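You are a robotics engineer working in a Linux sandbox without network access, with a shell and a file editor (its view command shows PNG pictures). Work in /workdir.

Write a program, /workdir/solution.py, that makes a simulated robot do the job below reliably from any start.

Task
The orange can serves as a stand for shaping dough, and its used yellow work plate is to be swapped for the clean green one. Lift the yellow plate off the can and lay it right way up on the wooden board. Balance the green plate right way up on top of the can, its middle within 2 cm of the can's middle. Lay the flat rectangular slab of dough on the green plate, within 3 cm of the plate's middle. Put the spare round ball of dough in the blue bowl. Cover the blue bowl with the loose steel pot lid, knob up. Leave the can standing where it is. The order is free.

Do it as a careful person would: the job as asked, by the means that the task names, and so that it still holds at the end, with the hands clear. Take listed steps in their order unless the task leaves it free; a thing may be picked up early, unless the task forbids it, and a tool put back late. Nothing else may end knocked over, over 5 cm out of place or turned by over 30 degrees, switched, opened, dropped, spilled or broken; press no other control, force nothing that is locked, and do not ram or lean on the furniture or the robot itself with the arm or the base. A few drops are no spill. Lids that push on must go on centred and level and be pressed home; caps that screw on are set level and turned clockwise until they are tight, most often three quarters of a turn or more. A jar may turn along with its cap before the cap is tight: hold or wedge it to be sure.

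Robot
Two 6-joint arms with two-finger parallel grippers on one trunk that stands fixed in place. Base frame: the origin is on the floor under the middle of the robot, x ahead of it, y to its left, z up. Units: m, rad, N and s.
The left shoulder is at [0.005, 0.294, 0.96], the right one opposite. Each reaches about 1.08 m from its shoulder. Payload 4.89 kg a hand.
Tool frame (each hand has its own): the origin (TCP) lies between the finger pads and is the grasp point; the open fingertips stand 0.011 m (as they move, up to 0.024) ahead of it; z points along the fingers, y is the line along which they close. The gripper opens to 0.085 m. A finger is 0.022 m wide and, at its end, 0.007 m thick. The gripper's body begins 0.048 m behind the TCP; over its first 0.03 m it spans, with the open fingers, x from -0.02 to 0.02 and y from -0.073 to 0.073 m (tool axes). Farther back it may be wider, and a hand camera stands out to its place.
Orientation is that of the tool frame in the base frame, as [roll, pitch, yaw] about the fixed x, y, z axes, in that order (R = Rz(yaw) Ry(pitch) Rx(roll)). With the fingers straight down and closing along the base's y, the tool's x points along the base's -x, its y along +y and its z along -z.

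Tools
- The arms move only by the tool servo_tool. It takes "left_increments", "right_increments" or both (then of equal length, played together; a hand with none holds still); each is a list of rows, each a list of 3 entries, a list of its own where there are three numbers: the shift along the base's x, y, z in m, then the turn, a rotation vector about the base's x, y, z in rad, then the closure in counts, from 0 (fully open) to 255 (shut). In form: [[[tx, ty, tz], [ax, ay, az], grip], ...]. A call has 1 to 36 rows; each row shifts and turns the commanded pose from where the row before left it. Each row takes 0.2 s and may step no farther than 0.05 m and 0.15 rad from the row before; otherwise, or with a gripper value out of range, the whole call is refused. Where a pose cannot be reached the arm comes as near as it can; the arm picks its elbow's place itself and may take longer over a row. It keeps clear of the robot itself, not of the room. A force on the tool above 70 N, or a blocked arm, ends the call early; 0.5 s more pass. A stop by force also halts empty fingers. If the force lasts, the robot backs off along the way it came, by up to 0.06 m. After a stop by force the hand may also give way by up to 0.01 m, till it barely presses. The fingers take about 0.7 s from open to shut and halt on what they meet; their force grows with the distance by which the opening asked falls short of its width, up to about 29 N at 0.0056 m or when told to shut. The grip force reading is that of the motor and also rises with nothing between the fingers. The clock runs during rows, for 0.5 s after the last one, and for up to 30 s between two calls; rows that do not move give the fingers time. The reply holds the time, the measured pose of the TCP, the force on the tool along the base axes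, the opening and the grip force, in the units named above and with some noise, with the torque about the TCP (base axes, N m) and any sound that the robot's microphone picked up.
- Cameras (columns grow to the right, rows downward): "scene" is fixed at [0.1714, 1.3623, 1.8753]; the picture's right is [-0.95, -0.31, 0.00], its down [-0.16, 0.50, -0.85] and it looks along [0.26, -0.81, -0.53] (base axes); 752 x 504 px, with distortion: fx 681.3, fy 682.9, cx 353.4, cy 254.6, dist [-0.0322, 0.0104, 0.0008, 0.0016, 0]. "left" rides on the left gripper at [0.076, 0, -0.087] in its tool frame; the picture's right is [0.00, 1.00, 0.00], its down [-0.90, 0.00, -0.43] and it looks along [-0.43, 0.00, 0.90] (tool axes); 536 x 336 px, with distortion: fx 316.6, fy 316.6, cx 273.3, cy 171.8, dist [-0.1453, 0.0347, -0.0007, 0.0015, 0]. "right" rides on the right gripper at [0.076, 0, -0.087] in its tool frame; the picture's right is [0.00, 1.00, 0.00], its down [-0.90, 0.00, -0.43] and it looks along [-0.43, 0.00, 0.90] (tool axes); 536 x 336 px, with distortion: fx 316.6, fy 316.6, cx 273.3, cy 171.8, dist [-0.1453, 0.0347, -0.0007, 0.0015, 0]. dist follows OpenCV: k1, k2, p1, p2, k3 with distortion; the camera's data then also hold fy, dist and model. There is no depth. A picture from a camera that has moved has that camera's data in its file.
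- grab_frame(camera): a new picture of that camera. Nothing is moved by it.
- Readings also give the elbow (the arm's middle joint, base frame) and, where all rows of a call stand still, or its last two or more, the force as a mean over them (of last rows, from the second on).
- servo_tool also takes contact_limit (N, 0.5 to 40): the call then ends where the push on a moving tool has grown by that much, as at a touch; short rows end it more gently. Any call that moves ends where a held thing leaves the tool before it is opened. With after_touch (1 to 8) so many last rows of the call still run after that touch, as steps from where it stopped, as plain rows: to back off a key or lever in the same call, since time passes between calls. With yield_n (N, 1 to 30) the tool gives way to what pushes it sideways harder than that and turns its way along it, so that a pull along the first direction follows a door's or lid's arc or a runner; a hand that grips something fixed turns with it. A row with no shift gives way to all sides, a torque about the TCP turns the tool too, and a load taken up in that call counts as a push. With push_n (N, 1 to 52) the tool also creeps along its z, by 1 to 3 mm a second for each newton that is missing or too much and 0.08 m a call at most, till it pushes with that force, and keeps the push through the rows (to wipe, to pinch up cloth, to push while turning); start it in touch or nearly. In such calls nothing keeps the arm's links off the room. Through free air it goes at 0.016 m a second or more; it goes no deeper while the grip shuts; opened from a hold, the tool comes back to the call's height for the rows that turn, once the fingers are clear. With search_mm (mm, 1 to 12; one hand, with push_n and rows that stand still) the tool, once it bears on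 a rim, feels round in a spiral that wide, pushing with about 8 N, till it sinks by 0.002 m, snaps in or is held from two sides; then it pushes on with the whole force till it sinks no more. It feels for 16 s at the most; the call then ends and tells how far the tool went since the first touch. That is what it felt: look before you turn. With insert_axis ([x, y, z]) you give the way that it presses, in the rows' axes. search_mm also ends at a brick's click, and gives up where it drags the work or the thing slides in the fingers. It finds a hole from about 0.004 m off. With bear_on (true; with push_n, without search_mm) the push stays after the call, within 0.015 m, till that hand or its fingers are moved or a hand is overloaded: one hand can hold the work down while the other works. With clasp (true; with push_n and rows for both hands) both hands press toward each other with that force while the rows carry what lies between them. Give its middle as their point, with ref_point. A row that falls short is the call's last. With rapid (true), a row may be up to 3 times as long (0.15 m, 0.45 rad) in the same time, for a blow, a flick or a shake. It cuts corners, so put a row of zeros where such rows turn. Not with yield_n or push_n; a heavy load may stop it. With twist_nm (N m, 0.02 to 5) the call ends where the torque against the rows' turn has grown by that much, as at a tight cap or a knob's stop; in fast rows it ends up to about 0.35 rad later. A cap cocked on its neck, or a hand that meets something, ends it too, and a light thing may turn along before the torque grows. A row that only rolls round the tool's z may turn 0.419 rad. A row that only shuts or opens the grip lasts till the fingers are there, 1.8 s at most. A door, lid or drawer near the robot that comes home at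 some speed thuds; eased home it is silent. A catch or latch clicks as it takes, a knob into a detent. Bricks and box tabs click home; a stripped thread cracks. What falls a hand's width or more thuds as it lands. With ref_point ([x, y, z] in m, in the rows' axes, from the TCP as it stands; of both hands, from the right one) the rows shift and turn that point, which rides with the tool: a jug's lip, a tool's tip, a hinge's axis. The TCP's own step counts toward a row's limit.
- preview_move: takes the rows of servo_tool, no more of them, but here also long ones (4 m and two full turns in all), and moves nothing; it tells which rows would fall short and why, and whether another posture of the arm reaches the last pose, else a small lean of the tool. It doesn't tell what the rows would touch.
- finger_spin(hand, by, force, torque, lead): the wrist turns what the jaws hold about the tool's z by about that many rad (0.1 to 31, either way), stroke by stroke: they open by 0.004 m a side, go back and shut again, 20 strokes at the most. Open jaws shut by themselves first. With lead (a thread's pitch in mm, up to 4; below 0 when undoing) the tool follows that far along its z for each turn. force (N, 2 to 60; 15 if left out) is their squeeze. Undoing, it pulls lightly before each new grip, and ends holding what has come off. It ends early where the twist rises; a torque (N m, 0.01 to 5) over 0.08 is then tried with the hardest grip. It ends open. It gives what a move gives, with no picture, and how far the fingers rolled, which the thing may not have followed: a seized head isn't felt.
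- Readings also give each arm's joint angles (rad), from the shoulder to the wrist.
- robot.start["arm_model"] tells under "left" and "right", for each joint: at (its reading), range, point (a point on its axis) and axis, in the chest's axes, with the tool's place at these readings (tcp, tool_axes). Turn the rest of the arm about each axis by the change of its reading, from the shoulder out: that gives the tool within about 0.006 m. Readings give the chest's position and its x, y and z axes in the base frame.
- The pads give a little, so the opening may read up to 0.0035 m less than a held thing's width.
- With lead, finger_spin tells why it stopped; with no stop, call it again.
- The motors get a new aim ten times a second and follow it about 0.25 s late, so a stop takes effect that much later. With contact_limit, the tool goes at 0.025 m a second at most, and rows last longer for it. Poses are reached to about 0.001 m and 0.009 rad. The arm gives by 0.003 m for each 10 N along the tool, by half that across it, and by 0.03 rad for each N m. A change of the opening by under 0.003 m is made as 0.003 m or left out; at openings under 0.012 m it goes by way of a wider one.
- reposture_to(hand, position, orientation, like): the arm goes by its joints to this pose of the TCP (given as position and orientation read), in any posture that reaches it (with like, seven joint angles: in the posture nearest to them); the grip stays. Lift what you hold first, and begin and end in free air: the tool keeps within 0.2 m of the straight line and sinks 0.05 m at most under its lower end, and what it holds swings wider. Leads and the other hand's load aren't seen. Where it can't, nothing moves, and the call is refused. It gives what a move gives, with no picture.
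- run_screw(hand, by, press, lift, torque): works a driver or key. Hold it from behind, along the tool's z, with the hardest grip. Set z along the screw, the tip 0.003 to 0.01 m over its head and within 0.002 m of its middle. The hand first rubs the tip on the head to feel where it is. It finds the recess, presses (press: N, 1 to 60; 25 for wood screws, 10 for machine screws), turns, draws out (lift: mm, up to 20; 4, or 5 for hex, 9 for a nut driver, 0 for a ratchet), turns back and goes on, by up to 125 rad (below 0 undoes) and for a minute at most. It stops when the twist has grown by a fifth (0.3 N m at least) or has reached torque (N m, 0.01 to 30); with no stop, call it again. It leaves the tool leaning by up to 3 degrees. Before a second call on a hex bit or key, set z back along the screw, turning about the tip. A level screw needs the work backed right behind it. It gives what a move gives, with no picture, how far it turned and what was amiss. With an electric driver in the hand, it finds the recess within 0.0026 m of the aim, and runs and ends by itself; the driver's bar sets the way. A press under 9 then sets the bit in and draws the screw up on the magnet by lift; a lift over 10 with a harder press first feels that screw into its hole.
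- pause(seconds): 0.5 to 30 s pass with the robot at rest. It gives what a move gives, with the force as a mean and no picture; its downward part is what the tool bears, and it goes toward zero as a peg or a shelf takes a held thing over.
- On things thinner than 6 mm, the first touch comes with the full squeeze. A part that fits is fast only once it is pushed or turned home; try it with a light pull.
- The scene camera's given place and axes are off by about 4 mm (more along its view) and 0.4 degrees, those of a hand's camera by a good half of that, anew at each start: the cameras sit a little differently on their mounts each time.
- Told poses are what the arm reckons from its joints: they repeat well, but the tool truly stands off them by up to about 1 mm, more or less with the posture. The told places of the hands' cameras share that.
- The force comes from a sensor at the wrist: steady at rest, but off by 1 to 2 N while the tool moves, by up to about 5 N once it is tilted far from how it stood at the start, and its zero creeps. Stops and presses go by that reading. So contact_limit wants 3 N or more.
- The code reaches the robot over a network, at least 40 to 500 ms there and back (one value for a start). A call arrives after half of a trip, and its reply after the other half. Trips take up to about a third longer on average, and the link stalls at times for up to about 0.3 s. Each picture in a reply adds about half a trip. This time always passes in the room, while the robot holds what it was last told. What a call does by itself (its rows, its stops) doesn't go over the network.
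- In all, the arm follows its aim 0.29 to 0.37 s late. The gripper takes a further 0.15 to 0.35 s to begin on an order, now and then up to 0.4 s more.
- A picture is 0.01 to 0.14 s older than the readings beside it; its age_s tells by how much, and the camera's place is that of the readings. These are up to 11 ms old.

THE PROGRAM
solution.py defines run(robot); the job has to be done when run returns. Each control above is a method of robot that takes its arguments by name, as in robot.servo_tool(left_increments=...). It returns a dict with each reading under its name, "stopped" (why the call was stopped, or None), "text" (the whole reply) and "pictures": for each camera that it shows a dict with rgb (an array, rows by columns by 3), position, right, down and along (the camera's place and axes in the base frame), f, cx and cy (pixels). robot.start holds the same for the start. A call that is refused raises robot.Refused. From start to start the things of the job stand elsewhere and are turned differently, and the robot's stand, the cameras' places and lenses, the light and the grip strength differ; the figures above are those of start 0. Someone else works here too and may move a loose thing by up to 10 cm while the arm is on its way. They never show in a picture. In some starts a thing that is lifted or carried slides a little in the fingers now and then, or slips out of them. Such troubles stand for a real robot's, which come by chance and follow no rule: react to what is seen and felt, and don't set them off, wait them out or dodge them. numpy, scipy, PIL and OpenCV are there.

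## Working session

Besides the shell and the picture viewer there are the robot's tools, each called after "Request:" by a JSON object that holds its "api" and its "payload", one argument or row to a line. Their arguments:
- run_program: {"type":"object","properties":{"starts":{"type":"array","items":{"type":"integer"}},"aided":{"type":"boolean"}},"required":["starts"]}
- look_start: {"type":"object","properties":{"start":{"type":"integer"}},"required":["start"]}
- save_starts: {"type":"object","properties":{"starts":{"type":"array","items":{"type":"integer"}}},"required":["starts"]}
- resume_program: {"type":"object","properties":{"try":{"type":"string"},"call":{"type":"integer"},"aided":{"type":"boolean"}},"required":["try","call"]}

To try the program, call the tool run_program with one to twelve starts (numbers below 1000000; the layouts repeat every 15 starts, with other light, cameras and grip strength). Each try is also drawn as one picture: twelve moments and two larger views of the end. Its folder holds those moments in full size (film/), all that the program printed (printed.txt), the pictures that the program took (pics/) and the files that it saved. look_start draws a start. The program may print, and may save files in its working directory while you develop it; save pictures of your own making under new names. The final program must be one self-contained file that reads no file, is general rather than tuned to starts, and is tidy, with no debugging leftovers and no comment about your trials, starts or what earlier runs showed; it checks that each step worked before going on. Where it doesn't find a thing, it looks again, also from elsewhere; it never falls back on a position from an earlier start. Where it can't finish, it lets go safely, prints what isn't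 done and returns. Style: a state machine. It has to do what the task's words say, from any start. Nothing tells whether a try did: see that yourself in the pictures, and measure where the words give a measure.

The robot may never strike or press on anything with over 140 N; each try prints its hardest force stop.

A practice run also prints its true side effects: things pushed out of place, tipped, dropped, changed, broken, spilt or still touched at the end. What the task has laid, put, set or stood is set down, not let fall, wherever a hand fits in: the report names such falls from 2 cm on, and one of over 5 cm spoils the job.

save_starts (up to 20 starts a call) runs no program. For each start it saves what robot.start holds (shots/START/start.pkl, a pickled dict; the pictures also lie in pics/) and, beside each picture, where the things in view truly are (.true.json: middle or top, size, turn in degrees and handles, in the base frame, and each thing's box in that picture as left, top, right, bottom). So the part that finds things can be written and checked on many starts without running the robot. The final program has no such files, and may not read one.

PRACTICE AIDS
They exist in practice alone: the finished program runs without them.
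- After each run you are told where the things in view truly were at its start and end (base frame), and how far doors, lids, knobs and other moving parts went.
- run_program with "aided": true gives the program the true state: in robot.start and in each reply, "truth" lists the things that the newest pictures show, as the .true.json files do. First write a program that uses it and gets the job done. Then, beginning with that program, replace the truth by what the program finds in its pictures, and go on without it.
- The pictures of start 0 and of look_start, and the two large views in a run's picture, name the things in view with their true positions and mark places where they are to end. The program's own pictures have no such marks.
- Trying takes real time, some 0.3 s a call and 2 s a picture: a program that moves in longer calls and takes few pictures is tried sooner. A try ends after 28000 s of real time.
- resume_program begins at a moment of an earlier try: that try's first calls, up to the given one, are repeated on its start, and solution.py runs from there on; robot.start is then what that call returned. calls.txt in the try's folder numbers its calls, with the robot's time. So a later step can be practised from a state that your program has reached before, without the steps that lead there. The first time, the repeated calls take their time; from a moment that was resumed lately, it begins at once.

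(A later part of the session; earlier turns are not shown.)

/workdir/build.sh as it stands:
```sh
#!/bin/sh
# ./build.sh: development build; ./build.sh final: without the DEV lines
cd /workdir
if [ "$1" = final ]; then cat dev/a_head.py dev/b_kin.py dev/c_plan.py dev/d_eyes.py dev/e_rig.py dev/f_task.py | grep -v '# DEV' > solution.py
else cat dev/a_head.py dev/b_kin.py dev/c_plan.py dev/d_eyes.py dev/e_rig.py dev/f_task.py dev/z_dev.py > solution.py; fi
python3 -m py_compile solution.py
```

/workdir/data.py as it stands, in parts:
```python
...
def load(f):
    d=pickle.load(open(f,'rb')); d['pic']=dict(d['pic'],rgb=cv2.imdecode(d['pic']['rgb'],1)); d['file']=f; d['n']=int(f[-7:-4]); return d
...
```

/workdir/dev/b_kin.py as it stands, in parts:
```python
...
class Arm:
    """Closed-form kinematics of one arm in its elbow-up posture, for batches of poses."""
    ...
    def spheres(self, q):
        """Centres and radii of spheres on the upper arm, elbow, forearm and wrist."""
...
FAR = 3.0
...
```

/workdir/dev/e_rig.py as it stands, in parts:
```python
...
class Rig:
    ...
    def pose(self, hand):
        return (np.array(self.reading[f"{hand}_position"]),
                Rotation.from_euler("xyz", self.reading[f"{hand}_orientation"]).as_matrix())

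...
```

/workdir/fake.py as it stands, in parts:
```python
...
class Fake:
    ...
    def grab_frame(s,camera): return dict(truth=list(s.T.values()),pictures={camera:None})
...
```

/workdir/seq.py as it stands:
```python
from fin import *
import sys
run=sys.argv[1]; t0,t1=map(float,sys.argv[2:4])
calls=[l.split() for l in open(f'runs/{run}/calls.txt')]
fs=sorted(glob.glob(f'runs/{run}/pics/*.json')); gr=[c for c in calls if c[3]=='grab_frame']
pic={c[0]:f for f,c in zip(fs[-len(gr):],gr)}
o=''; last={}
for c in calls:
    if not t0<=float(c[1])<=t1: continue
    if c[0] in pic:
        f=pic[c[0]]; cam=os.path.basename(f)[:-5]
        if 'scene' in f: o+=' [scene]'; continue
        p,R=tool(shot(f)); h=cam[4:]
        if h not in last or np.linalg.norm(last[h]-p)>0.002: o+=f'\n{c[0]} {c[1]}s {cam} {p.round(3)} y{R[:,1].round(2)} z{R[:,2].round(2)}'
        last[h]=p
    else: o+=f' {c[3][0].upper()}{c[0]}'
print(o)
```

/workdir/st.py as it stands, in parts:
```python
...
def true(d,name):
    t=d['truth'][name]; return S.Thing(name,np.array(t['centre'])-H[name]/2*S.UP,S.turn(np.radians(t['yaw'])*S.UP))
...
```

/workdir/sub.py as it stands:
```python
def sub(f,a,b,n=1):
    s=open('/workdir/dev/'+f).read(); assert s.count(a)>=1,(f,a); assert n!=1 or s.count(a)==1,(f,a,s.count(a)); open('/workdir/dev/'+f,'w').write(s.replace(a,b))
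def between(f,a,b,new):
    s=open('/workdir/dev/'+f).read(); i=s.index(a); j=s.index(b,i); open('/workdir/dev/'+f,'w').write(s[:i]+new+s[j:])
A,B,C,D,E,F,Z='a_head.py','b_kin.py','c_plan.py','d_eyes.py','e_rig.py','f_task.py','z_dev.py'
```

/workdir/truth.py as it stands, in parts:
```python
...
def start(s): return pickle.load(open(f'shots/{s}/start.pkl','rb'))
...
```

```bash
cd /workdir && python3 seq.py 037_start421 60 192 | cut -c1-120 | grep -n -B3 -A3 " P[0-9]* S" | tail -22; sed -n 176,257p dev/b_kin.py
```

```text
6-40 93.8s 051_left [0.349 0.336 1.287] y[ 0.73  0.68 -0.  ] z[ 0.46 -0.49 -0.74]
7-41 94.3s 052_right [ 0.678 -0.07   1.085] y[-0.17 -0.98 -0.09] z[ 0.29  0.03 -0.96] S42 S43
8-45 106.3s 057_right [ 0.758 -0.062  0.977] y[-0.23  0.97  0.07] z[-0.27  0.   -0.96] S46 S47
9:49 111.7s 062_right [ 0.745 -0.063  0.929] y[-0.22  0.97  0.07] z[-0.27  0.01 -0.96] S50 P51 P52 P53 P54 S55
10-57 121.8s 071_right [ 0.745 -0.063  0.947] y[-0.22  0.97  0.07] z[-0.26  0.01 -0.96] S58
11-60 126.0s 075_right [ 0.736 -0.062  1.059] y[-0.22  0.97  0.07] z[-0.26  0.01 -0.96] S61
12-63 130.2s 078_right [ 0.7   -0.117  1.051] y[-0.6   0.8   0.03] z[-0.25 -0.15 -0.96] S64
13-66 134.6s 082_right [ 0.657 -0.182  1.018] y[-0.93  0.38  0.  ] z[-0.13 -0.31 -0.94] S67 S68
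14-70 140.0s 086_right [ 0.656 -0.182  0.991] y[-0.93  0.38  0.  ] z[-0.13 -0.33 -0.94] S71 S72
15-74 145.1s 091_right [ 0.664 -0.166  1.038] y[-0.93  0.38  0.  ] z[-0.13 -0.33 -0.94] S75
16:77 150.8s 095_right [ 0.63  -0.151  1.217] y[-1.    0.   -0.08] z[ 0.08 -0.28 -0.96] S78 P79 S80
17-82 164.9s 101_right [ 0.342 -0.201  1.275] y[-0.44  0.9   0.  ] z[ 0.53  0.26 -0.8 ] [scene] S84
18-86 174.6s 105_right [ 0.588 -0.185  1.215] y[-0.42 -0.9  -0.07] z[ 0.33 -0.09 -0.94] S87 S88
19-90 191.5s 111_right [ 0.528 -0.272  0.994] y[0.33 0.2  0.92] z[ 0.8   0.47 -0.39]

# Fixed furniture and clutter as boxes (low, high), measured from the corner in which the
# counter's front edge meets the side wall.
FAR = 3.0
COUNTER = ((0, -FAR, -FAR), (FAR, FAR, 0))
FITTINGS = (
    ((-0.045, -FAR, -FAR), (0.01, FAR, -0.05)),     # cupboard handles
    ((-0.005, -FAR, -FAR), (FAR, 0, FAR)),          # side wall and oven tower
    ((0.02, -FAR, -FAR), (FAR, 0.022, UPSTAND_H)),
    ((-0.085, -FAR, -0.1), (0, -0.03, 0.33)),       # oven handle and what hangs on it
    ((0.095, -FAR, 0.24), (0.44, 0.05, 0.55)),      # strainers
    ((0.485, 0.10, 0.19), (FAR, 0.80, 0.42)),       # utensils at the back
    ((0.58, -FAR, -FAR), (FAR, FAR, FAR)),          # back wall
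    ((0.10, 0.79, -FAR), (FAR, FAR, 0.012)),        # hob
    ((0.10, 0.825, -FAR), (FAR, FAR, 0.05)),        # pan supports
    ((0.33, 0.80, -FAR), (FAR, FAR, 0.32)),         # kettles
    ((0.10, -FAR, 0.66), (FAR, FAR, FAR)),          # wall cupboards and hood
)
CLUTTER = (  # a radius and the line that it is swept along
    (0.085, (0.507, 0.416, 0.04), (0.507, 0.416, 0.06)),        # jar
    (0.056, (0.507, 0.416, 0.06), (0.507, 0.416, 0.14)),
    (0.056, (0.493, 0.250, 0.0), (0.493, 0.250, 0.13)),         # pot of wooden spoons
    (0.030, (0.45, 0.24, 0.16), (0.388, 0.232, 0.272)),
    (0.010, (0.486, 0.422, 0.328), (0.416, 0.374, 0.338), (0.43, 0.336, 0.272), (0.48, 0.29, 0.17)),
    (0.062, (0.478, 0.665, 0.0), (0.478, 0.665, 0.115)),        # caddy and its spatulas
    (0.006, (0.44, 0.601, 0.231), (0.416, 0.571, 0.286), (0.353, 0.561, 0.257), (0.377, 0.582, 0.197),
     (0.417, 0.608, 0.193), (0.47, 0.655, 0.13)),
    (0.010, (0.44, 0.665, 0.15), (0.369, 0.677, 0.252), (0.359, 0.739, 0.237), (0.44, 0.70, 0.15)),
)
TRUNK = (((-0.3, -0.7, 0), (0.19, 0.7, 0.80)), ((-0.3, -0.1, 0), (0.03, 0.1, 1.8)))


class Space:
    """What one arm has to keep clear of: the room, the things and the other arm."""

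    def __init__(self, arm, room, things, other):
        self.arm, self.room, self.things, self.other = arm, room, list(things), other

    def without(self, *names):
        return Space(self.arm, self.room, [t for t in self.things if t.name not in names], self.other)

    def distance(self, points, exempt=0, touch=()):
        """Distance from points (..., n, 3) to the nearest fitting or thing.

        The first `exempt` points ignore what is named in `touch`, which may include "counter".
        """
        local = points - self.room.corner
        fixed = [box_distance(local, low, high) for low, high in FITTINGS]
        fixed += [line_distance(local, line) - radius for radius, *line in CLUTTER]
        named = {thing.name: thing_distance(thing, points) for thing in self.things}
        named["counter"] = box_distance(local, *COUNTER)
        for name in named.keys() & set(touch):
            named[name][..., :exempt] = FAR
        return np.minimum.reduce(fixed + list(named.values()))

    def robot_distance(self, points):
        d = np.minimum(*(box_distance(points, low, high) for low, high in TRUNK))
        return np.minimum(d, sphere_distance(points, self.other[:, :3], self.other[:, 3]) - 0.02)

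    def clearance(self, p, R, width, load=None, touch=()):
        """The least gap (m) at each pose; below zero where it collides or is out of reach.

        `load` holds spheres of a carried thing in the tool frame. The finger pads and the
        load may touch what is named in `touch`.
        """
        q, spare = self.arm.joints(p, R)
        gap = self.arm.ease(q, spare)
        live = gap > 0
        p, R, q = p[live], R[live], q[live]
        pads, body = hand_spheres(width)
        if load is not None:
            pads = np.vstack([pads, load])
        hand = np.vstack([pads, body])
        links, link_radii = self.arm.spheres(q)
        points = np.concatenate([p[:, None] + hand[:, :3] @ R.transpose(0, 2, 1), links[:, ::-1]], 1)
        radii = np.concatenate([hand[:, 3], link_radii[::-1] + 0.008])
        moving, outer = slice(0, -UPPER_ARM - 2, 2), slice(0, len(hand), 2)
        gaps = [self.distance(points, len(pads), touch) - radii,
                self.robot_distance(points[:, moving]) - radii[moving],
                sphere_distance(points[:, outer], links[:, :3], link_radii[:3]) - radii[outer] - 0.018]
        gap[live] = np.minimum.reduce([gap[live]] + [g.min(-1) for g in gaps])
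        return gap
```

```bash
cd /workdir && sed -n 74,86p runs/037_start421/calls.txt | tr '\n' ';'; ls runs/037_start421/film runs/037_start421/pics | grep -E "^(0[0-9]_|[0-9]{1,2}\.|09[4-9]|10[0-3])" | tr '\n' ' '; cat > solution.py <<'EOF'
import numpy as np
def run(robot):
    s=robot.start
    for k in ('right_position','right_orientation','right_joint angles','right_elbow','left_position','left_elbow','right_wrist_force','chest position'): print(k,s[k])
    print(s.get('stopped'))
    for c in ('scene','left'): robot.grab_frame(camera=c)
EOF
```

```text
74 145.1 s grab_frame;75 149.9 s servo_tool;76 150.3 s grab_frame;77 150.8 s grab_frame;78 159.4 s servo_tool;79 160.8 s pause;80 164.1 s servo_tool;81 164.4 s grab_frame;82 164.9 s grab_frame;83 165.4 s grab_frame;84 173.7 s servo_tool;85 174.1 s grab_frame;86 174.6 s grab_frame;00_0s.png 01_34s.png 02_51s.png 03_87s.png 04_111s.png 05_142s.png 06_165s.png 07_209s.png 08_253s.png 09_317s.png 094_left.json 094_left.png 095_right.json 095_right.png 100_left.json 100_left.png 101_right.json 101_right.png 102_scene.json 102_scene.png 
```

Request:
{"api": "resume_program", "payload": {
  "try": "037_start421",
  "call": 78
}}

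```text
start 421: the program ran to its end; ended at 161 s after 2 calls; force stops 0; side effects: microwave door is still touched; picture: runs/056_start421/film.png
truly, at the start (base frame, m): fruit plate middle [0.68, 0.03, 1.026], turned -90.0 degrees; wooden board middle [0.635, 0.242, 0.908], turned -82.0 degrees; bread plate middle [0.65, -0.2, 0.964], turned -90.0 degrees; peach can middle [0.68, 0.03, 0.957], turned -90.0 degrees; dough slab middle [0.728, -0.066, 0.909], turned -166.0 degrees; dough ball middle [0.857, -0.077, 0.917], turned -91.0 degrees; soup bowl middle [0.65, -0.2, 0.931], turned -90.0 degrees; pot lid middle [0.845, 0.09, 0.922], turned -90.0 degrees; silicone pot grip middle [0.45, -0.493, 1.051], turned -90.0 degrees; oven function knob middle [0.491, -0.528, 1.18], turned to 0.0 degrees (shut 0.0, open 120.0); strainer middle [0.7, -0.373, 1.291], turned -90.0 degrees; silicone pot grip middle [0.45, -0.576, 1.051], turned -90.0 degrees
truly, at the end (base frame, m): fruit plate middle [0.637, 0.244, 0.927], turned -111.0 degrees; wooden board middle [0.635, 0.242, 0.908], turned -82.0 degrees; bread plate middle [0.65, -0.2, 0.964], turned -90.0 degrees; peach can middle [0.68, 0.03, 0.957], turned -90.0 degrees; dough slab middle [0.649, -0.2, 0.971], turned -112.0 degrees; dough ball middle [0.857, -0.077, 0.917], turned -91.0 degrees; soup bowl middle [0.65, -0.2, 0.931], turned -90.0 degrees; pot lid middle [0.845, 0.09, 0.922], turned -90.0 degrees; strainer middle [0.7, -0.373, 1.291], turned -90.0 degrees; silicone pot grip middle [0.45, -0.493, 1.051], turned -90.0 degrees; oven function knob middle [0.491, -0.528, 1.18], turned to 0.0 degrees (shut 0.0, open 120.0); wooden spoon middle [0.947, -0.148, 1.05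], turned -162.0 degrees; tea strainer middle [0.87, -0.385, 1.279], turned -90.0 degrees; wooden spatula middle [0.994, -0.086, 1.073], turned -154.0 degrees; silicone pot grip middle [0.45, -0.576, 1.051], turned -90.0 degrees; wooden spoon middle [1.001, -0.223, 1.089], turned -147.0 degrees
truly, parts that move: oven function knob turns from 0 (shut) to 120 (open) degrees: 0 at the start, 0 to 0 on the way, 0 at the end; utensil unit top drawer slides from 0 (shut) to 430 (open) mm: 0 at the start, 0 to 0 on the way, 0 at the end; front right gas knob turns from 0 (shut) to 180 (open) degrees: 0 at the start, 0 to 0 on the way, 0 at the end; kettle whistle turns from 0 (shut) to 70 (open) degrees: -0 at the start, -0 to -0 on the way, -0 at the end; back right gas knob turns from 0 (shut) to 180 (open) degrees: 0 at the start, 0 to 0 on the way, 0 at the end
right_position [0.5858, -0.1908, 1.1764]
right_orientation [2.882, 0.466, -3.051]
right_joint angles [0.056, -0.106, 0.0, 1.782, 2.133, 1.295, -0.033]
right_elbow [0.015, -0.4149, 1.383]
left_position [0.3486, 0.3365, 1.287]
left_elbow [-0.0889, 0.1649, 1.2659]
right_wrist_force [0.8, -0.7, -0.2]
chest position [-0.0001, 0.0002, 0.96]
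stopped in row 30 (right hand): the arm was blocked (forearm on something outside); the commanded pose is now the measured one
```

```bash
cd /workdir && ls runs/056_start421/pics; cat > tmp9.py <<'EOF'
import sys; sys.argv=['x']
import pickle,numpy as np,importlib.util,os
os.system('./build.sh final')
import solution as S
st=pickle.load(open(sorted(__import__('glob').glob('shots/*/start.pkl'))[0],'rb'))
arm=S.Arm('right',st['arm_model']['right'],np.array([0,0,0.96]))
q=np.array([0.056,-0.106,1.782,2.133,1.295,-0.033])
c,r=arm.spheres(q); corner=np.array([0.65-0.158,-0.2-0.198,0.9])
for a,b in zip(c,r): print((a-corner).round(3),b)
print(arm.pose(q)[0])
EOF
python3 tmp9.py | tail -19
```

```text
099_scene.json
099_scene.png
100_left.json
100_left.png
[-0.478 -0.005  0.483] 0.06
[-0.481  0.055  0.483] 0.06
[-0.431 -0.015  0.478] 0.042
[-0.393 -0.013  0.474] 0.042
[-0.354 -0.011  0.47 ] 0.042
[-0.316 -0.009  0.466] 0.042
[-0.278 -0.006  0.462] 0.042
[-0.24  -0.004  0.458] 0.042
[-0.202 -0.002  0.454] 0.042
[-0.164  0.     0.449] 0.042
[-0.126  0.002  0.445] 0.042
[-0.088  0.004  0.441] 0.042
[-0.087 -0.018  0.441] 0.043
[-0.09   0.047  0.441] 0.043
[-0.093  0.087  0.441] 0.043
[-0.113  0.13   0.433] 0.043
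[-0.082  0.132  0.448] 0.043
[-0.046  0.134  0.466] 0.043
[ 0.58535164 -0.1903671   1.17658083]
```

View /workdir/runs/037_start421/film/06_165s.png

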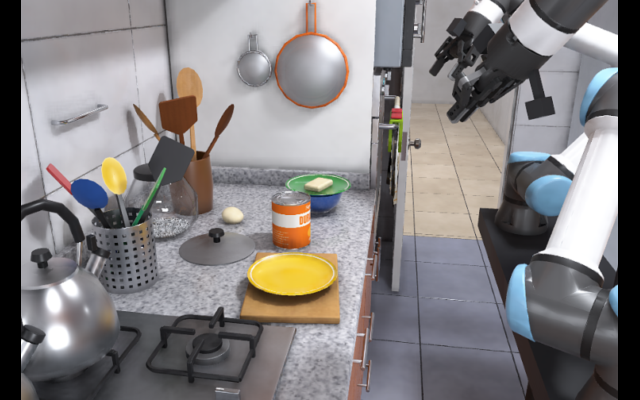

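```bash
cd /workdir && python3 - <<'EOF'
import json,glob,numpy as np,collections
seen=collections.defaultdict(list)
for d in sorted(glob.glob('shots/*')):
    T={}
    for f in glob.glob(d+'/pics/*.true.json'):
        j=json.load(open(f)); j=j if isinstance(j,list) else j.get('things',j)
        for t in j: T[(t['name'],tuple(t.get('centre',[0])))]=t
    b=[t for (n,_),t in T.items() if n=='soup bowl']
    if not b: continue
    c=np.array([b[0]['centre'][0]-0.158,b[0]['centre'][1]-0.198,0.9])
    for (n,_),t in T.items():
        if 'centre' in t and (t['centre'][1]-c[1]<0.05 or t['centre'][0]-c[0]<0.03):
            k=(n,tuple((np.array(t['centre'])-c).round(2)))
            seen[k].append({a:(np.round(np.array(v)-c,3).tolist() if a in('handle','centre') and len(v)==3 else v) for a,v in t.items() if a not in('name','box','tilt')})
for k,v in seen.items(): print(k[0],len(v),str(v[0])[:260])
EOF
```

```text
strainer 18 {'centre': [0.208, 0.025, 0.391], 'size': [0.047, 0.21, 0.294], 'yaw': -90.0, 'foot_top_z': [1.143, 1.439]}
silicone pot grip 14 {'centre': [-0.042, -0.095, 0.151], 'size': [0.076, 0.041, 0.118], 'yaw': -90.0, 'foot_top_z': [0.992, 1.11]}
silicone pot grip 13 {'centre': [-0.042, -0.178, 0.151], 'size': [0.076, 0.041, 0.118], 'yaw': -90.0, 'foot_top_z': [0.992, 1.11]}
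microwave door 6 {'centre': [-0.064, -0.238, 0.491], 'handles': [[0.326, -0.792, 1.391]], 'moves': 'turns', 'axis': [0.0, 0.0, -1.0], 'pivot': [0.364, -0.455, 1.385], 'now': 0.0, 'shut_open': [0.0, 100.0]}
tea strainer 10 {'centre': [0.378, 0.013, 0.379], 'size': [0.024, 0.1, 0.149], 'yaw': -90.0, 'foot_top_z': [1.203, 1.354]}
oven function knob 6 {'centre': [-0.001, -0.13, 0.28], 'handles': [[0.434, -0.578, 1.18]], 'moves': 'turns', 'axis': [1.0, 0.0, 0.0], 'pivot': [0.449, -0.578, 1.18], 'now': 0.0, 'shut_open': [0.0, 120.0]}
silicone pot grip 5 {'centre': [-0.042, -0.095, 0.151], 'size': [0.076, 0.041, 0.118], 'yaw': -90.0, 'foot_top_z': [0.992, 1.11]}
strainer 1 {'centre': [0.208, 0.025, 0.391], 'size': [0.047, 0.21, 0.294], 'yaw': -90.0, 'foot_top_z': [1.143, 1.439]}
microwave turntable 1 {'centre': [0.101, -0.247, 0.393], 'moves': 'turns', 'axis': [0.0, 0.0, 1.0], 'pivot': [0.543, -0.645, 1.285], 'now': 0.0, 'shut_open': [0.0, 90.0]}
```

View /workdir/runs/056_start421/pics/099_scene.png

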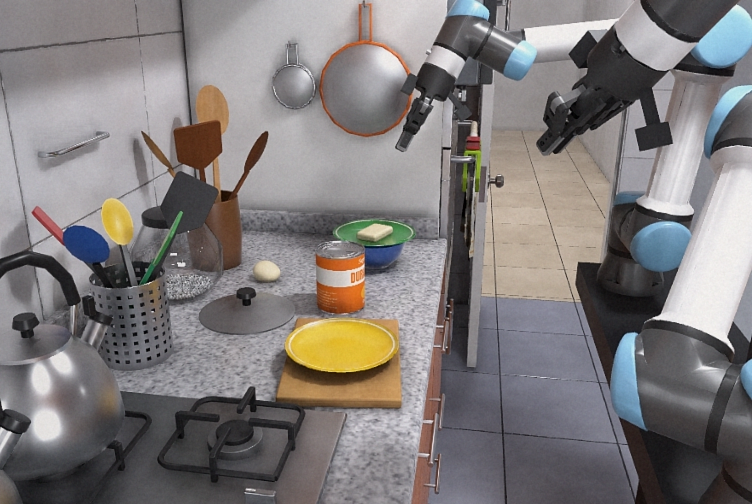

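```bash
cd /workdir && python3 - <<'EOF'
from sub import *
sub(B,'''    ((0.095, -FAR, 0.24), (0.44, 0.05, 0.55)),      # strainers
''','''    ((-0.095, -FAR, 0.33), (0, -0.04, 0.70)),       # microwave
    ((0.095, -FAR, 0.24), (0.44, 0.05, 0.55)),      # strainers
''')
EOF
./build.sh final && cp solution.py sol_final_057.py && rm -rf dev_bak6 && cp -r dev dev_bak6 && awk 'length>120' solution.py | wc -l; grep -n "closure" solution.py
```

```text
0
1416:def closure(width):
1476:        rows = [[shift.tolist(), spin.tolist(), closure(width)] for shift, spin, width in steps]
```

Request:
{"api": "run_program", "payload": {
  "starts": [501,502,503,504,505,506,507,508,509,510,511,512]
}}

```text
start 501: the program ran to its end; ended at 336 s after 190 calls; force stops 0; side effects: none; picture: runs/057_start501/film.png
truly, at the start (base frame, m): fruit plate middle [0.73, 0.03, 1.026], turned -90.0 degrees; wooden board middle [0.71, 0.25, 0.908], turned 0.0 degrees; bread plate middle [0.7, -0.2, 0.964], turned -90.0 degrees; peach can middle [0.73, 0.03, 0.957], turned -90.0 degrees; dough slab middle [0.694, -0.078, 0.909], turned 175.0 degrees; dough ball middle [0.907, -0.077, 0.917], turned -91.0 degrees; soup bowl middle [0.7, -0.2, 0.931], turned -90.0 degrees; pot lid middle [0.895, 0.09, 0.922], turned -90.0 degrees; silicone pot grip middle [0.5, -0.492, 1.051], turned -90.0 degrees; strainer middle [0.75, -0.373, 1.291], turned -90.0 degrees; silicone pot grip middle [0.5, -0.575, 1.051], turned -90.0 degrees; microwave door middle [0.478, -0.636, 1.391], turned to 0.0 degrees (shut 0.0, open 100.0)
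truly, at the end (base frame, m): fruit plate middle [0.712, 0.249, 0.927], turned -51.0 degrees; wooden board middle [0.71, 0.25, 0.908], turned 0.0 degrees; bread plate middle [0.73, 0.029, 1.026], turned -61.0 degrees; peach can middle [0.73, 0.03, 0.957], turned -90.0 degrees; dough slab middle [0.732, 0.028, 1.033], turned -173.0 degrees; soup bowl middle [0.7, -0.2, 0.931], turned -90.0 degrees; pot lid middle [0.7, -0.2, 0.984], turned -98.0 degrees; oven function knob middle [0.541, -0.527, 1.18], turned to 0.0 degrees (shut 0.0, open 120.0); silicone pot grip middle [0.5, -0.492, 1.051], turned -90.0 degrees; strainer middle [0.75, -0.373, 1.291], turned -90.0 degrees
truly, parts that move: microwave door turns from 0 (shut) to 100 (open) degrees: 0 at the start, 0 to 0 on the way, 0 at the end; oven function knob turns from 0 (shut) to 120 (open) degrees: 0 at the start, 0 to 0 on the way, 0 at the end; utensil unit top drawer slides from 0 (shut) to 430 (open) mm: 0 at the start, 0 to 0 on the way, 0 at the end; kettle whistle turns from 0 (shut) to 70 (open) degrees: -0 at the start, -0 to -0 on the way, -0 at the end; front right gas knob turns from 0 (shut) to 180 (open) degrees: 0 at the start, 0 to 0 on the way, 0 at the end; utensil unit second drawer slides from 0 (shut) to 430 (open) mm: 0 at the start, 0 to 0 on the way, 0 at the end

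start 502: the program ran to its end; ended at 296 s after 195 calls; force stops 0; side effects: none; picture: runs/057_start502/film.png
truly, at the start (base frame, m): fruit plate middle [0.73, -0.02, 1.026], turned -90.0 degrees; wooden board middle [0.71, 0.2, 0.908], turned 0.0 degrees; bread plate middle [0.7, -0.25, 0.964], turned -90.0 degrees; peach can middle [0.73, -0.02, 0.957], turned -90.0 degrees; dough slab middle [0.839, -0.173, 0.909], turned -92.0 degrees; dough ball middle [0.907, -0.127, 0.917], turned -91.0 degrees; soup bowl middle [0.7, -0.25, 0.931], turned -90.0 degrees; pot lid middle [0.895, 0.04, 0.922], turned -90.0 degrees; silicone pot grip middle [0.5, -0.543, 1.051], turned -90.0 degrees; oven function knob middle [0.541, -0.578, 1.18], turned to 0.0 degrees (shut 0.0, open 120.0); strainer middle [0.75, -0.423, 1.291], turned -90.0 degrees; silicone pot grip middle [0.5, -0.626, 1.051], turned -90.0 degrees
truly, at the end (base frame, m): fruit plate middle [0.699, 0.206, 0.927], turned -68.0 degrees; wooden board middle [0.708, 0.203, 0.908], turned 1.0 degrees; bread plate middle [0.731, -0.019, 1.026], turned -87.0 degrees; peach can middle [0.73, -0.02, 0.957], turned -90.0 degrees; dough slab middle [0.732, -0.02, 1.033], turned -75.0 degrees; soup bowl middle [0.701, -0.252, 0.931], turned -90.0 degrees; pot lid middle [0.699, -0.25, 0.984], turned -89.0 degrees; silicone pot grip middle [0.5, -0.543, 1.051], turned -90.0 degrees; oven function knob middle [0.541, -0.578, 1.18], turned to 0.0 degrees (shut 0.0, open 120.0)
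truly, parts that move: oven function knob turns from 0 (shut) to 120 (open) degrees: 0 at the start, 0 to 0 on the way, 0 at the end; utensil unit top drawer slides from 0 (shut) to 430 (open) mm: 0 at the start, 0 to 0 on the way, 0 at the end; front right gas knob turns from 0 (shut) to 180 (open) degrees: 0 at the start, 0 to 0 on the way, 0 at the end; oven door turns from 0 (shut) to 88 (open) degrees: -0 at the start, -0 to -0 on the way, -0 at the end; utensil unit second drawer slides from 0 (shut) to 430 (open) mm: 0 at the start, 0 to 0 on the way, 0 at the end; kettle whistle turns from 0 (shut) to 70 (open) degrees: -0 at the start, -0 to -0 on the way, -0 at the end

start 503: the program ran to its end; ended at 309 s after 204 calls; force stops 0; side effects: none; picture: runs/057_start503/film.png
truly, at the start (base frame, m): fruit plate middle [0.73, -0.02, 1.026], turned -90.0 degrees; wooden board middle [0.71, 0.2, 0.908], turned 0.0 degrees; bread plate middle [0.7, -0.25, 0.964], turned -90.0 degrees; peach can middle [0.73, -0.02, 0.957], turned -90.0 degrees; dough slab middle [0.861, -0.278, 0.909], turned 92.0 degrees; dough ball middle [0.907, -0.127, 0.917], turned -91.0 degrees; soup bowl middle [0.7, -0.25, 0.931], turned -90.0 degrees; pot lid middle [0.895, 0.04, 0.922], turned -90.0 degrees; oven function knob middle [0.541, -0.578, 1.18], turned to 0.0 degrees (shut 0.0, open 120.0); silicone pot grip middle [0.5, -0.543, 1.051], turned -90.0 degrees; strainer middle [0.75, -0.423, 1.291], turned -90.0 degrees; silicone pot grip middle [0.5, -0.626, 1.051], turned -90.0 degrees; microwave door middle [0.478, -0.686, 1.391], turned to 0.0 degrees (shut 0.0, open 100.0)
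truly, at the end (base frame, m): fruit plate middle [0.706, 0.202, 0.927], turned -58.0 degrees; wooden board middle [0.706, 0.203, 0.908], turned 0.0 degrees; bread plate middle [0.731, -0.02, 1.026], turned -82.0 degrees; peach can middle [0.73, -0.02, 0.957], turned -90.0 degrees; dough slab middle [0.732, -0.02, 1.033], turned 112.0 degrees; soup bowl middle [0.701, -0.251, 0.931], turned -90.0 degrees; pot lid middle [0.7, -0.25, 0.984], turned -99.0 degrees; silicone pot grip middle [0.5, -0.543, 1.051], turned -90.0 degrees; oven function knob middle [0.541, -0.578, 1.18], turned to 0.0 degrees (shut 0.0, open 120.0)
truly, parts that move: oven function knob turns from 0 (shut) to 120 (open) degrees: 0 at the start, 0 to 0 on the way, 0 at the end; microwave door turns from 0 (shut) to 100 (open) degrees: 0 at the start, 0 to 0 on the way, 0 at the end; utensil unit top drawer slides from 0 (shut) to 430 (open) mm: 0 at the start, 0 to 0 on the way, 0 at the end; kettle whistle turns from 0 (shut) to 70 (open) degrees: -0 at the start, -0 to -0 on the way, -0 at the end; front right gas knob turns from 0 (shut) to 180 (open) degrees: 0 at the start, 0 to 0 on the way, 0 at the end; utensil unit second drawer slides from 0 (shut) to 430 (open) mm: 0 at the start, 0 to 0 on the way, 0 at the end

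start 504: the program ran to its end; ended at 289 s after 187 calls; force stops 0; side effects: none; picture: runs/057_start504/film.png
truly, at the start (base frame, m): fruit plate middle [0.68, -0.07, 1.026], turned -90.0 degrees; wooden board middle [0.66, 0.15, 0.908], turned 0.0 degrees; bread plate middle [0.65, -0.3, 0.964], turned -90.0 degrees; peach can middle [0.68, -0.07, 0.957], turned -90.0 degrees; dough slab middle [0.73, -0.175, 0.909], turned -1.0 degrees; dough ball middle [0.857, -0.177, 0.917], turned -91.0 degrees; soup bowl middle [0.65, -0.3, 0.931], turned -90.0 degrees; pot lid middle [0.845, -0.01, 0.922], turned -90.0 degrees; strainer middle [0.7, -0.473, 1.291], turned -90.0 degrees; silicone pot grip middle [0.45, -0.592, 1.051], turned -90.0 degrees
truly, at the end (base frame, m): fruit plate middle [0.662, 0.152, 0.927], turned -51.0 degrees; wooden board middle [0.657, 0.152, 0.908], turned 0.0 degrees; bread plate middle [0.681, -0.069, 1.026], turned -80.0 degrees; peach can middle [0.68, -0.07, 0.957], turned -90.0 degrees; dough slab middle [0.681, -0.069, 1.033], turned 62.0 degrees; soup bowl middle [0.652, -0.301, 0.931], turned -91.0 degrees; pot lid middle [0.65, -0.298, 0.984], turned -95.0 degrees; strainer middle [0.7, -0.473, 1.291], turned -90.0 degrees; silicone pot grip middle [0.45, -0.592, 1.051], turned -90.0 degrees; oven function knob middle [0.491, -0.628, 1.18], turned to 0.0 degrees (shut 0.0, open 120.0)
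truly, parts that move: oven function knob turns from 0 (shut) to 120 (open) degrees: 0 at the start, 0 to 0 on the way, 0 at the end; kettle whistle turns from 0 (shut) to 70 (open) degrees: -0 at the start, -0 to -0 on the way, -0 at the end; front right gas knob turns from 0 (shut) to 180 (open) degrees: 0 at the start, 0 to 0 on the way, 0 at the end; back right gas knob turns from 0 (shut) to 180 (open) degrees: 0 at the start, 0 to 0 on the way, 0 at the end; utensil unit top drawer slides from 0 (shut) to 430 (open) mm: 0 at the start, 0 to 0 on the way, 0 at the end; oven door turns from 0 (shut) to 88 (open) degrees: -0 at the start, -0 to -0 on the way, -0 at the end; utensil unit second drawer slides from 0 (shut) to 430 (open) mm: 0 at the start, 0 to 0 on the way, 0 at the end

start 505: the program ran to its end; ended at 295 s after 193 calls; force stops 0; side effects: none; picture: runs/057_start505/film.png
truly, at the start (base frame, m): fruit plate middle [0.63, -0.02, 1.026], turned -90.0 degrees; wooden board middle [0.576, 0.246, 0.908], turned 177.0 degrees; bread plate middle [0.6, -0.25, 0.964], turned -90.0 degrees; peach can middle [0.63, -0.02, 0.957], turned -90.0 degrees; dough slab middle [0.735, -0.216, 0.909], turned -158.0 degrees; dough ball middle [0.807, -0.127, 0.917], turned -91.0 degrees; soup bowl middle [0.6, -0.25, 0.931], turned -90.0 degrees; pot lid middle [0.795, 0.04, 0.922], turned -90.0 degrees; silicone pot grip middle [0.4, -0.542, 1.051], turned -90.0 degrees; oven function knob middle [0.441, -0.577, 1.18], turned to 0.0 degrees (shut 0.0, open 120.0); strainer middle [0.65, -0.423, 1.291], turned -90.0 degrees; silicone pot grip middle [0.4, -0.626, 1.051], turned -90.0 degrees; spatula middle [0.883, 0.186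, 1.039], turned -126.0 degrees
truly, at the end (base frame, m): fruit plate middle [0.57, 0.25, 0.927], turned -45.0 degrees; wooden board middle [0.576, 0.246, 0.908], turned 177.0 degrees; bread plate middle [0.629, -0.02, 1.026], turned -81.0 degrees; peach can middle [0.63, -0.02, 0.957], turned -90.0 degrees; dough slab middle [0.629, -0.021, 1.033], turned -98.0 degrees; soup bowl middle [0.6, -0.25, 0.931], turned -90.0 degrees; pot lid middle [0.6, -0.251, 0.984], turned 170.0 degrees; strainer middle [0.65, -0.423, 1.291], turned -90.0 degrees; oven function knob middle [0.441, -0.577, 1.18], turned to 0.0 degrees (shut 0.0, open 120.0); silicone pot grip middle [0.4, -0.542, 1.051], turned -90.0 degrees
truly, parts that move: oven function knob turns from 0 (shut) to 120 (open) degrees: 0 at the start, 0 to 0 on the way, 0 at the end; utensil unit top drawer slides from 0 (shut) to 430 (open) mm: 0 at the start, 0 to 0 on the way, 0 at the end; kettle whistle turns from 0 (shut) to 70 (open) degrees: -0 at the start, -0 to -0 on the way, -0 at the end; front right gas knob turns from 0 (shut) to 180 (open) degrees: 0 at the start, 0 to 0 on the way, 0 at the end; oven door turns from 0 (shut) to 88 (open) degrees: -0 at the start, -0 to -0 on the way, -0 at the end; utensil unit second drawer slides from 0 (shut) to 430 (open) mm: 0 at the start, 0 to 0 on the way, 0 at the end

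start 506: the program ran to its end; ended at 341 s after 183 calls; force stops 0; side effects: none; picture: runs/057_start506/film.png
truly, at the start (base frame, m): fruit plate middle [0.68, 0.03, 1.026], turned -90.0 degrees; wooden board middle [0.579, 0.252, 0.908], turned 85.0 degrees; bread plate middle [0.65, -0.2, 0.964], turned -90.0 degrees; peach can middle [0.68, 0.03, 0.957], turned -90.0 degrees; dough slab middle [0.758, -0.073, 0.909], turned -97.0 degrees; dough ball middle [0.857, -0.077, 0.917], turned -91.0 degrees; soup bowl middle [0.65, -0.2, 0.931], turned -90.0 degrees; pot lid middle [0.845, 0.09, 0.922], turned -90.0 degrees; strainer middle [0.7, -0.373, 1.291], turned -90.0 degrees; oven function knob middle [0.491, -0.528, 1.18], turned to 0.0 degrees (shut 0.0, open 120.0); silicone pot grip middle [0.45, -0.493, 1.051], turned -90.0 degrees; silicone pot grip middle [0.45, -0.576, 1.051], turned -90.0 degrees; tea strainer middle [0.87, -0.385, 1.279], turned -90.0 degrees; microwave door middle [0.428, -0.636, 1.391], turned to 0.0 degrees (shut 0.0, open 100.0); wooden spoon middle [0.947, -0.148, 1.05], turned -162.0 degrees
truly, at the end (base frame, m): fruit plate middle [0.58, 0.253, 0.927], turned -38.0 degrees; wooden board middle [0.579, 0.252, 0.908], turned 85.0 degrees; bread plate middle [0.683, 0.026, 1.026], turned -86.0 degrees; peach can middle [0.68, 0.03, 0.957], turned -90.0 degrees; dough slab middle [0.684, 0.025, 1.033], turned -101.0 degrees; soup bowl middle [0.65, -0.2, 0.931], turned -90.0 degrees; pot lid middle [0.65, -0.2, 0.984], turned -124.0 degrees; oven function knob middle [0.491, -0.528, 1.18], turned to 0.0 degrees (shut 0.0, open 120.0); silicone pot grip middle [0.45, -0.493, 1.051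], turned -90.0 degrees; strainer middle [0.7, -0.373, 1.291], turned -90.0 degrees; silicone pot grip middle [0.45, -0.576, 1.051], turned -90.0 degrees
truly, parts that move: oven function knob turns from 0 (shut) to 120 (open) degrees: 0 at the start, 0 to 0 on the way, 0 at the end; microwave door turns from 0 (shut) to 100 (open) degrees: 0 at the start, 0 to 0 on the way, 0 at the end; front right gas knob turns from 0 (shut) to 180 (open) degrees: 0 at the start, 0 to 0 on the way, 0 at the end; utensil unit top drawer slides from 0 (shut) to 430 (open) mm: 0 at the start, 0 to 0 on the way, 0 at the end; oven door turns from 0 (shut) to 88 (open) degrees: -0 at the start, -0 to -0 on the way, -0 at the end; utensil unit second drawer slides from 0 (shut) to 430 (open) mm: 0 at the start, 0 to 0 on the way, 0 at the end

start 507: the program ran to its end; ended at 346 s after 179 calls; force stops 0; side effects: none; picture: runs/057_start507/film.png
truly, at the start (base frame, m): fruit plate middle [0.58, 0.08, 1.026], turned -90.0 degrees; wooden board middle [0.505, 0.281, 0.908], turned -174.0 degrees; bread plate middle [0.55, -0.15, 0.964], turned -90.0 degrees; peach can middle [0.58, 0.08, 0.957], turned -90.0 degrees; dough slab middle [0.662, -0.277, 0.909], turned 79.0 degrees; dough ball middle [0.757, -0.027, 0.917], turned -91.0 degrees; soup bowl middle [0.55, -0.15, 0.931], turned -90.0 degrees; pot lid middle [0.745, 0.14, 0.922], turned -90.0 degrees; strainer middle [0.6, -0.323, 1.291], turned -90.0 degrees; spatula middle [0.833, 0.286, 1.039], turned -126.0 degrees; oven function knob middle [0.391, -0.478, 1.18], turned to 0.0 degrees (shut 0.0, open 120.0); spatula middle [0.842, 0.345, 1.027], turned -141.0 degrees; silicone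 pot grip middle [0.35, -0.443, 1.051], turned -90.0 degrees; microwave door middle [0.328, -0.586, 1.391], turned to 0.0 degrees (shut 0.0, open 100.0); serving spoon middle [0.886, 0.28, 1.023], turned -147.0 degrees; wooden spatula middle [0.894, -0.036, 1.073], turned -154.0 degrees
truly, at the end (base frame, m): fruit plate middle [0.505, 0.284, 0.927], turned -96.0 degrees; wooden board middle [0.505, 0.281, 0.908], turned -174.0 degrees; bread plate middle [0.578, 0.08, 1.026], turned -80.0 degrees; peach can middle [0.58, 0.08, 0.957], turned -90.0 degrees; dough slab middle [0.579, 0.079, 1.033], turned 52.0 degrees; soup bowl middle [0.55, -0.15, 0.931], turned -90.0 degrees; pot lid middle [0.552, -0.149, 0.984], turned -113.0 degrees; strainer middle [0.6, -0.323, 1.291], turned -90.0 degrees; oven function knob middle [0.391, -0.478, 1.18], turned to 0.0 degrees (shut 0.0, open 120.0); silicone pot grip middle [0.35, -0.443, 1.051], turned -90.0 degrees; silicone pot grip middle [0.35, -0.526, 1.051], turned -90.0 degrees; microwave door middle [0.328, -0.586, 1.391], turned to 0.0 degrees (shut 0.0, open 100.0)
truly, parts that move: oven function knob turns from 0 (shut) to 120 (open) degrees: 0 at the start, 0 to 0 on the way, 0 at the end; microwave door turns from 0 (shut) to 100 (open) degrees: 0 at the start, 0 to 0 on the way, 0 at the end; front right gas knob turns from 0 (shut) to 180 (open) degrees: 0 at the start, 0 to 0 on the way, 0 at the end; kettle whistle turns from 0 (shut) to 70 (open) degrees: -0 at the start, -0 to -0 on the way, -0 at the end; back right gas knob turns from 0 (shut) to 180 (open) degrees: 0 at the start, 0 to 0 on the way, 0 at the end; back middle gas knob turns from 0 (shut) to 180 (open) degrees: 0 at the start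, 0 to 0 on the way, 0 at the end; utensil unit top drawer slides from 0 (shut) to 430 (open) mm: 0 at the start, 0 to 0 on the way, 0 at the end; oven door turns from 0 (shut) to 88 (open) degrees: -0 at the start, -0 to -0 on the way, -0 at the end

start 508: the program ran to its end; ended at 328 s after 223 calls; force stops 0; side effects: none; picture: runs/057_start508/film.png
truly, at the start (base frame, m): fruit plate middle [0.68, 0.03, 1.026], turned -90.0 degrees; wooden board middle [0.597, 0.214, 0.908], turned -1.0 degrees; bread plate middle [0.65, -0.2, 0.964], turned -90.0 degrees; peach can middle [0.68, 0.03, 0.957], turned -90.0 degrees; dough slab middle [0.694, -0.335, 0.909], turned 20.0 degrees; dough ball middle [0.857, -0.077, 0.917], turned -91.0 degrees; soup bowl middle [0.65, -0.2, 0.931], turned -90.0 degrees; pot lid middle [0.845, 0.09, 0.922], turned -90.0 degrees; silicone pot grip middle [0.45, -0.493, 1.051], turned -90.0 degrees; oven function knob middle [0.491, -0.528, 1.18], turned to 0.0 degrees (shut 0.0, open 120.0); strainer middle [0.7, -0.373, 1.291], turned -90.0 degrees; silicone pot grip middle [0.45, -0.576, 1.051], turned -90.0 degrees
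truly, at the end (base frame, m): fruit plate middle [0.599, 0.217, 0.927], turned -73.0 degrees; wooden board middle [0.597, 0.214, 0.908], turned -1.0 degrees; bread plate middle [0.679, 0.03, 1.026], turned -84.0 degrees; peach can middle [0.68, 0.03, 0.957], turned -90.0 degrees; dough slab middle [0.678, 0.031, 1.033], turned 168.0 degrees; soup bowl middle [0.65, -0.2, 0.931], turned -90.0 degrees; pot lid middle [0.649, -0.2, 0.984], turned -118.0 degrees; oven function knob middle [0.491, -0.528, 1.18], turned to 0.0 degrees (shut 0.0, open 120.0); silicone pot grip middle [0.45, -0.493, 1.051], turned -90.0 degrees; strainer middle [0.7, -0.373, 1.291], turned -90.0 degrees; silicone pot grip middle [0.45, -0.576, 1.051], turned -90.0 degrees
truly, parts that move: oven function knob turns from 0 (shut) to 120 (open) degrees: 0 at the start, 0 to 0 on the way, 0 at the end; front right gas knob turns from 0 (shut) to 180 (open) degrees: 0 at the start, 0 to 0 on the way, 0 at the end; utensil unit top drawer slides from 0 (shut) to 430 (open) mm: 0 at the start, 0 to 0 on the way, 0 at the end; oven door turns from 0 (shut) to 88 (open) degrees: -0 at the start, -0 to -0 on the way, -0 at the end; kettle whistle turns from 0 (shut) to 70 (open) degrees: -0 at the start, -0 to -0 on the way, -0 at the end

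start 509: the program ran to its end; ended at 329 s after 189 calls; force stops 0; side effects: none; picture: runs/057_start509/film.png
truly, at the start (base frame, m): fruit plate middle [0.68, -0.02, 1.026], turned -90.0 degrees; wooden board middle [0.598, 0.185, 0.908], turned 93.0 degrees; bread plate middle [0.65, -0.25, 0.964], turned -90.0 degrees; peach can middle [0.68, -0.02, 0.957], turned -90.0 degrees; dough slab middle [0.778, -0.156, 0.909], turned 178.0 degrees; dough ball middle [0.857, -0.127, 0.917], turned -91.0 degrees; soup bowl middle [0.65, -0.25, 0.931], turned -90.0 degrees; pot lid middle [0.845, 0.04, 0.922], turned -90.0 degrees; strainer middle [0.7, -0.423, 1.291], turned -90.0 degrees; silicone pot grip middle [0.45, -0.542, 1.051], turned -90.0 degrees; silicone pot grip middle [0.45, -0.626, 1.051], turned -90.0 degrees; microwave door middle [0.428, -0.686, 1.391], turned to 0.0 degrees (shut 0.0, open 100.0)
truly, at the end (base frame, m): fruit plate middle [0.599, 0.185, 0.927], turned -63.0 degrees; wooden board middle [0.598, 0.185, 0.908], turned 93.0 degrees; bread plate middle [0.679, -0.02, 1.026], turned -75.0 degrees; peach can middle [0.68, -0.02, 0.957], turned -90.0 degrees; dough slab middle [0.678, -0.019, 1.033], turned -172.0 degrees; soup bowl middle [0.65, -0.25, 0.931], turned -90.0 degrees; pot lid middle [0.652, -0.25, 0.984], turned -89.0 degrees; oven function knob middle [0.491, -0.577, 1.18], turned to 0.0 degrees (shut 0.0, open 120.0); silicone pot grip middle [0.45, -0.542, 1.051], turned -90.0 degrees; strainer middle [0.7, -0.423, 1.291], turned -90.0 degrees
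truly, parts that move: microwave door turns from 0 (shut) to 100 (open) degrees: 0 at the start, 0 to 0 on the way, 0 at the end; oven function knob turns from 0 (shut) to 120 (open) degrees: 0 at the start, 0 to 0 on the way, 0 at the end; utensil unit top drawer slides from 0 (shut) to 430 (open) mm: 0 at the start, 0 to 0 on the way, 0 at the end; front right gas knob turns from 0 (shut) to 180 (open) degrees: 0 at the start, 0 to 0 on the way, 0 at the end; kettle whistle turns from 0 (shut) to 70 (open) degrees: -0 at the start, -0 to -0 on the way, -0 at the end

start 510: the program ran to its end; ended at 308 s after 179 calls; force stops 0; side effects: none; picture: runs/057_start510/film.png
truly, at the start (base frame, m): fruit plate middle [0.63, 0.03, 1.026], turned -90.0 degrees; wooden board middle [0.561, 0.227, 0.908], turned -95.0 degrees; bread plate middle [0.6, -0.2, 0.964], turned -90.0 degrees; peach can middle [0.63, 0.03, 0.957], turned -90.0 degrees; dough slab middle [0.753, -0.23, 0.909], turned 95.0 degrees; dough ball middle [0.807, -0.077, 0.917], turned -91.0 degrees; soup bowl middle [0.6, -0.2, 0.931], turned -90.0 degrees; pot lid middle [0.795, 0.09, 0.922], turned -90.0 degrees; strainer middle [0.65, -0.373, 1.291], turned -90.0 degrees; silicone pot grip middle [0.4, -0.493, 1.051], turned -90.0 degrees; silicone pot grip middle [0.4, -0.576, 1.051], turned -90.0 degrees; tea strainer middle [0.82, -0.385, 1.279], turned -90.0 degrees; spatula middle [0.883, 0.236, 1.039], turned -126.0 degrees
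truly, at the end (base frame, m): fruit plate middle [0.56, 0.229, 0.927], turned -80.0 degrees; wooden board middle [0.561, 0.227, 0.908], turned -95.0 degrees; bread plate middle [0.634, 0.033, 1.026], turned -83.0 degrees; peach can middle [0.63, 0.03, 0.957], turned -90.0 degrees; dough slab middle [0.634, 0.033, 1.033], turned 0.0 degrees; soup bowl middle [0.6, -0.2, 0.931], turned -90.0 degrees; pot lid middle [0.601, -0.199, 0.984], turned -110.0 degrees; strainer middle [0.65, -0.373, 1.291], turned -90.0 degrees; oven function knob middle [0.441, -0.528, 1.18], turned to 0.0 degrees (shut 0.0, open 120.0); silicone pot grip middle [0.4, -0.493, 1.051], turned -90.0 degrees; silicone pot grip middle [0.4, -0.576, 1.051], turned -90.0 degrees
truly, parts that move: oven function knob turns from 0 (shut) to 120 (open) degrees: 0 at the start, 0 to 0 on the way, 0 at the end; utensil unit top drawer slides from 0 (shut) to 430 (open) mm: 0 at the start, 0 to 0 on the way, 0 at the end; front right gas knob turns from 0 (shut) to 180 (open) degrees: 0 at the start, 0 to 0 on the way, 0 at the end; oven door turns from 0 (shut) to 88 (open) degrees: -0 at the start, -0 to -0 on the way, -0 at the end; utensil unit second drawer slides from 0 (shut) to 430 (open) mm: 0 at the start, 0 to 0 on the way, 0 at the end

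start 511: the program ran to its end; ended at 307 s after 182 calls; force stops 0; side effects: none; picture: runs/057_start511/film.png
truly, at the start (base frame, m): fruit plate middle [0.68, 0.03, 1.026], turned -90.0 degrees; wooden board middle [0.635, 0.242, 0.908], turned -82.0 degrees; bread plate middle [0.65, -0.2, 0.964], turned -90.0 degrees; peach can middle [0.68, 0.03, 0.957], turned -90.0 degrees; dough slab middle [0.728, -0.066, 0.909], turned -166.0 degrees; dough ball middle [0.857, -0.077, 0.917], turned -91.0 degrees; soup bowl middle [0.65, -0.2, 0.931], turned -90.0 degrees; pot lid middle [0.845, 0.09, 0.922], turned -90.0 degrees; strainer middle [0.7, -0.373, 1.291], turned -90.0 degrees; silicone pot grip middle [0.45, -0.493, 1.051], turned -90.0 degrees; silicone pot grip middle [0.45, -0.576, 1.051], turned -90.0 degrees; microwave door middle [0.428, -0.636, 1.391], turned to 0.0 degrees (shut 0.0, open 100.0)
truly, at the end (base frame, m): fruit plate middle [0.637, 0.243, 0.927], turned -52.0 degrees; wooden board middle [0.635, 0.242, 0.908], turned -82.0 degrees; bread plate middle [0.681, 0.03, 1.026], turned -87.0 degrees; peach can middle [0.68, 0.03, 0.957], turned -90.0 degrees; dough slab middle [0.679, 0.031, 1.033], turned -132.0 degrees; soup bowl middle [0.65, -0.2, 0.931], turned -90.0 degrees; pot lid middle [0.651, -0.202, 0.984], turned -116.0 degrees; oven function knob middle [0.491, -0.528, 1.18], turned to 0.0 degrees (shut 0.0, open 120.0); silicone pot grip middle [0.45, -0.493, 1.051], turned -90.0 degrees; strainer middle [0.7, -0.373, 1.291], turned -90.0 degrees; silicone pot grip middle [0.45, -0.576, 1.051], turned -90.0 degrees
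truly, parts that move: microwave door turns from 0 (shut) to 100 (open) degrees: 0 at the start, 0 to 0 on the way, 0 at the end; oven function knob turns from 0 (shut) to 120 (open) degrees: 0 at the start, 0 to 0 on the way, 0 at the end; front right gas knob turns from 0 (shut) to 180 (open) degrees: 0 at the start, 0 to 0 on the way, 0 at the end; kettle whistle turns from 0 (shut) to 70 (open) degrees: -0 at the start, -0 to -0 on the way, -0 at the end; back right gas knob turns from 0 (shut) to 180 (open) degrees: 0 at the start, 0 to 0 on the way, 0 at the end; utensil unit top drawer slides from 0 (shut) to 430 (open) mm: 0 at the start, 0 to 0 on the way, 0 at the end; oven door turns from 0 (shut) to 88 (open) degrees: -0 at the start, -0 to -0 on the way, -0 at the end

start 512: the program ran to its end; ended at 309 s after 198 calls; force stops 0; side effects: none; picture: runs/057_start512/film.png
truly, at the start (base frame, m): fruit plate middle [0.73, -0.02, 1.026], turned -90.0 degrees; wooden board middle [0.71, 0.2, 0.908], turned 0.0 degrees; bread plate middle [0.7, -0.25, 0.964], turned -90.0 degrees; peach can middle [0.73, -0.02, 0.957], turned -90.0 degrees; dough slab middle [0.793, -0.122, 0.909], turned -155.0 degrees; dough ball middle [0.907, -0.127, 0.917], turned -91.0 degrees; soup bowl middle [0.7, -0.25, 0.931], turned -90.0 degrees; pot lid middle [0.895, 0.04, 0.922], turned -90.0 degrees; oven function knob middle [0.541, -0.578, 1.18], turned to 0.0 degrees (shut 0.0, open 120.0); silicone pot grip middle [0.5, -0.543, 1.051], turned -90.0 degrees; strainer middle [0.75, -0.423, 1.291], turned -90.0 degrees; silicone pot grip middle [0.5, -0.626, 1.051], turned -90.0 degrees
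truly, at the end (base frame, m): fruit plate middle [0.708, 0.202, 0.927], turned -50.0 degrees; wooden board middle [0.707, 0.203, 0.908], turned 1.0 degrees; bread plate middle [0.729, -0.019, 1.026], turned -71.0 degrees; peach can middle [0.73, -0.02, 0.957], turned -90.0 degrees; dough slab middle [0.73, -0.02, 1.033], turned -10.0 degrees; soup bowl middle [0.7, -0.25, 0.931], turned -90.0 degrees; pot lid middle [0.701, -0.25, 0.984], turned -102.0 degrees; silicone pot grip middle [0.5, -0.543, 1.051], turned -90.0 degrees; oven function knob middle [0.541, -0.578, 1.18], turned to 0.0 degrees (shut 0.0, open 120.0)
truly, parts that move: oven function knob turns from 0 (shut) to 120 (open) degrees: 0 at the start, 0 to 0 on the way, 0 at the end; utensil unit top drawer slides from 0 (shut) to 430 (open) mm: 0 at the start, 0 to 0 on the way, 0 at the end; kettle whistle turns from 0 (shut) to 70 (open) degrees: -0 at the start, -0 to -0 on the way, -0 at the end; utensil unit second drawer slides from 0 (shut) to 430 (open) mm: 0 at the start, 0 to 0 on the way, 0 at the end
```

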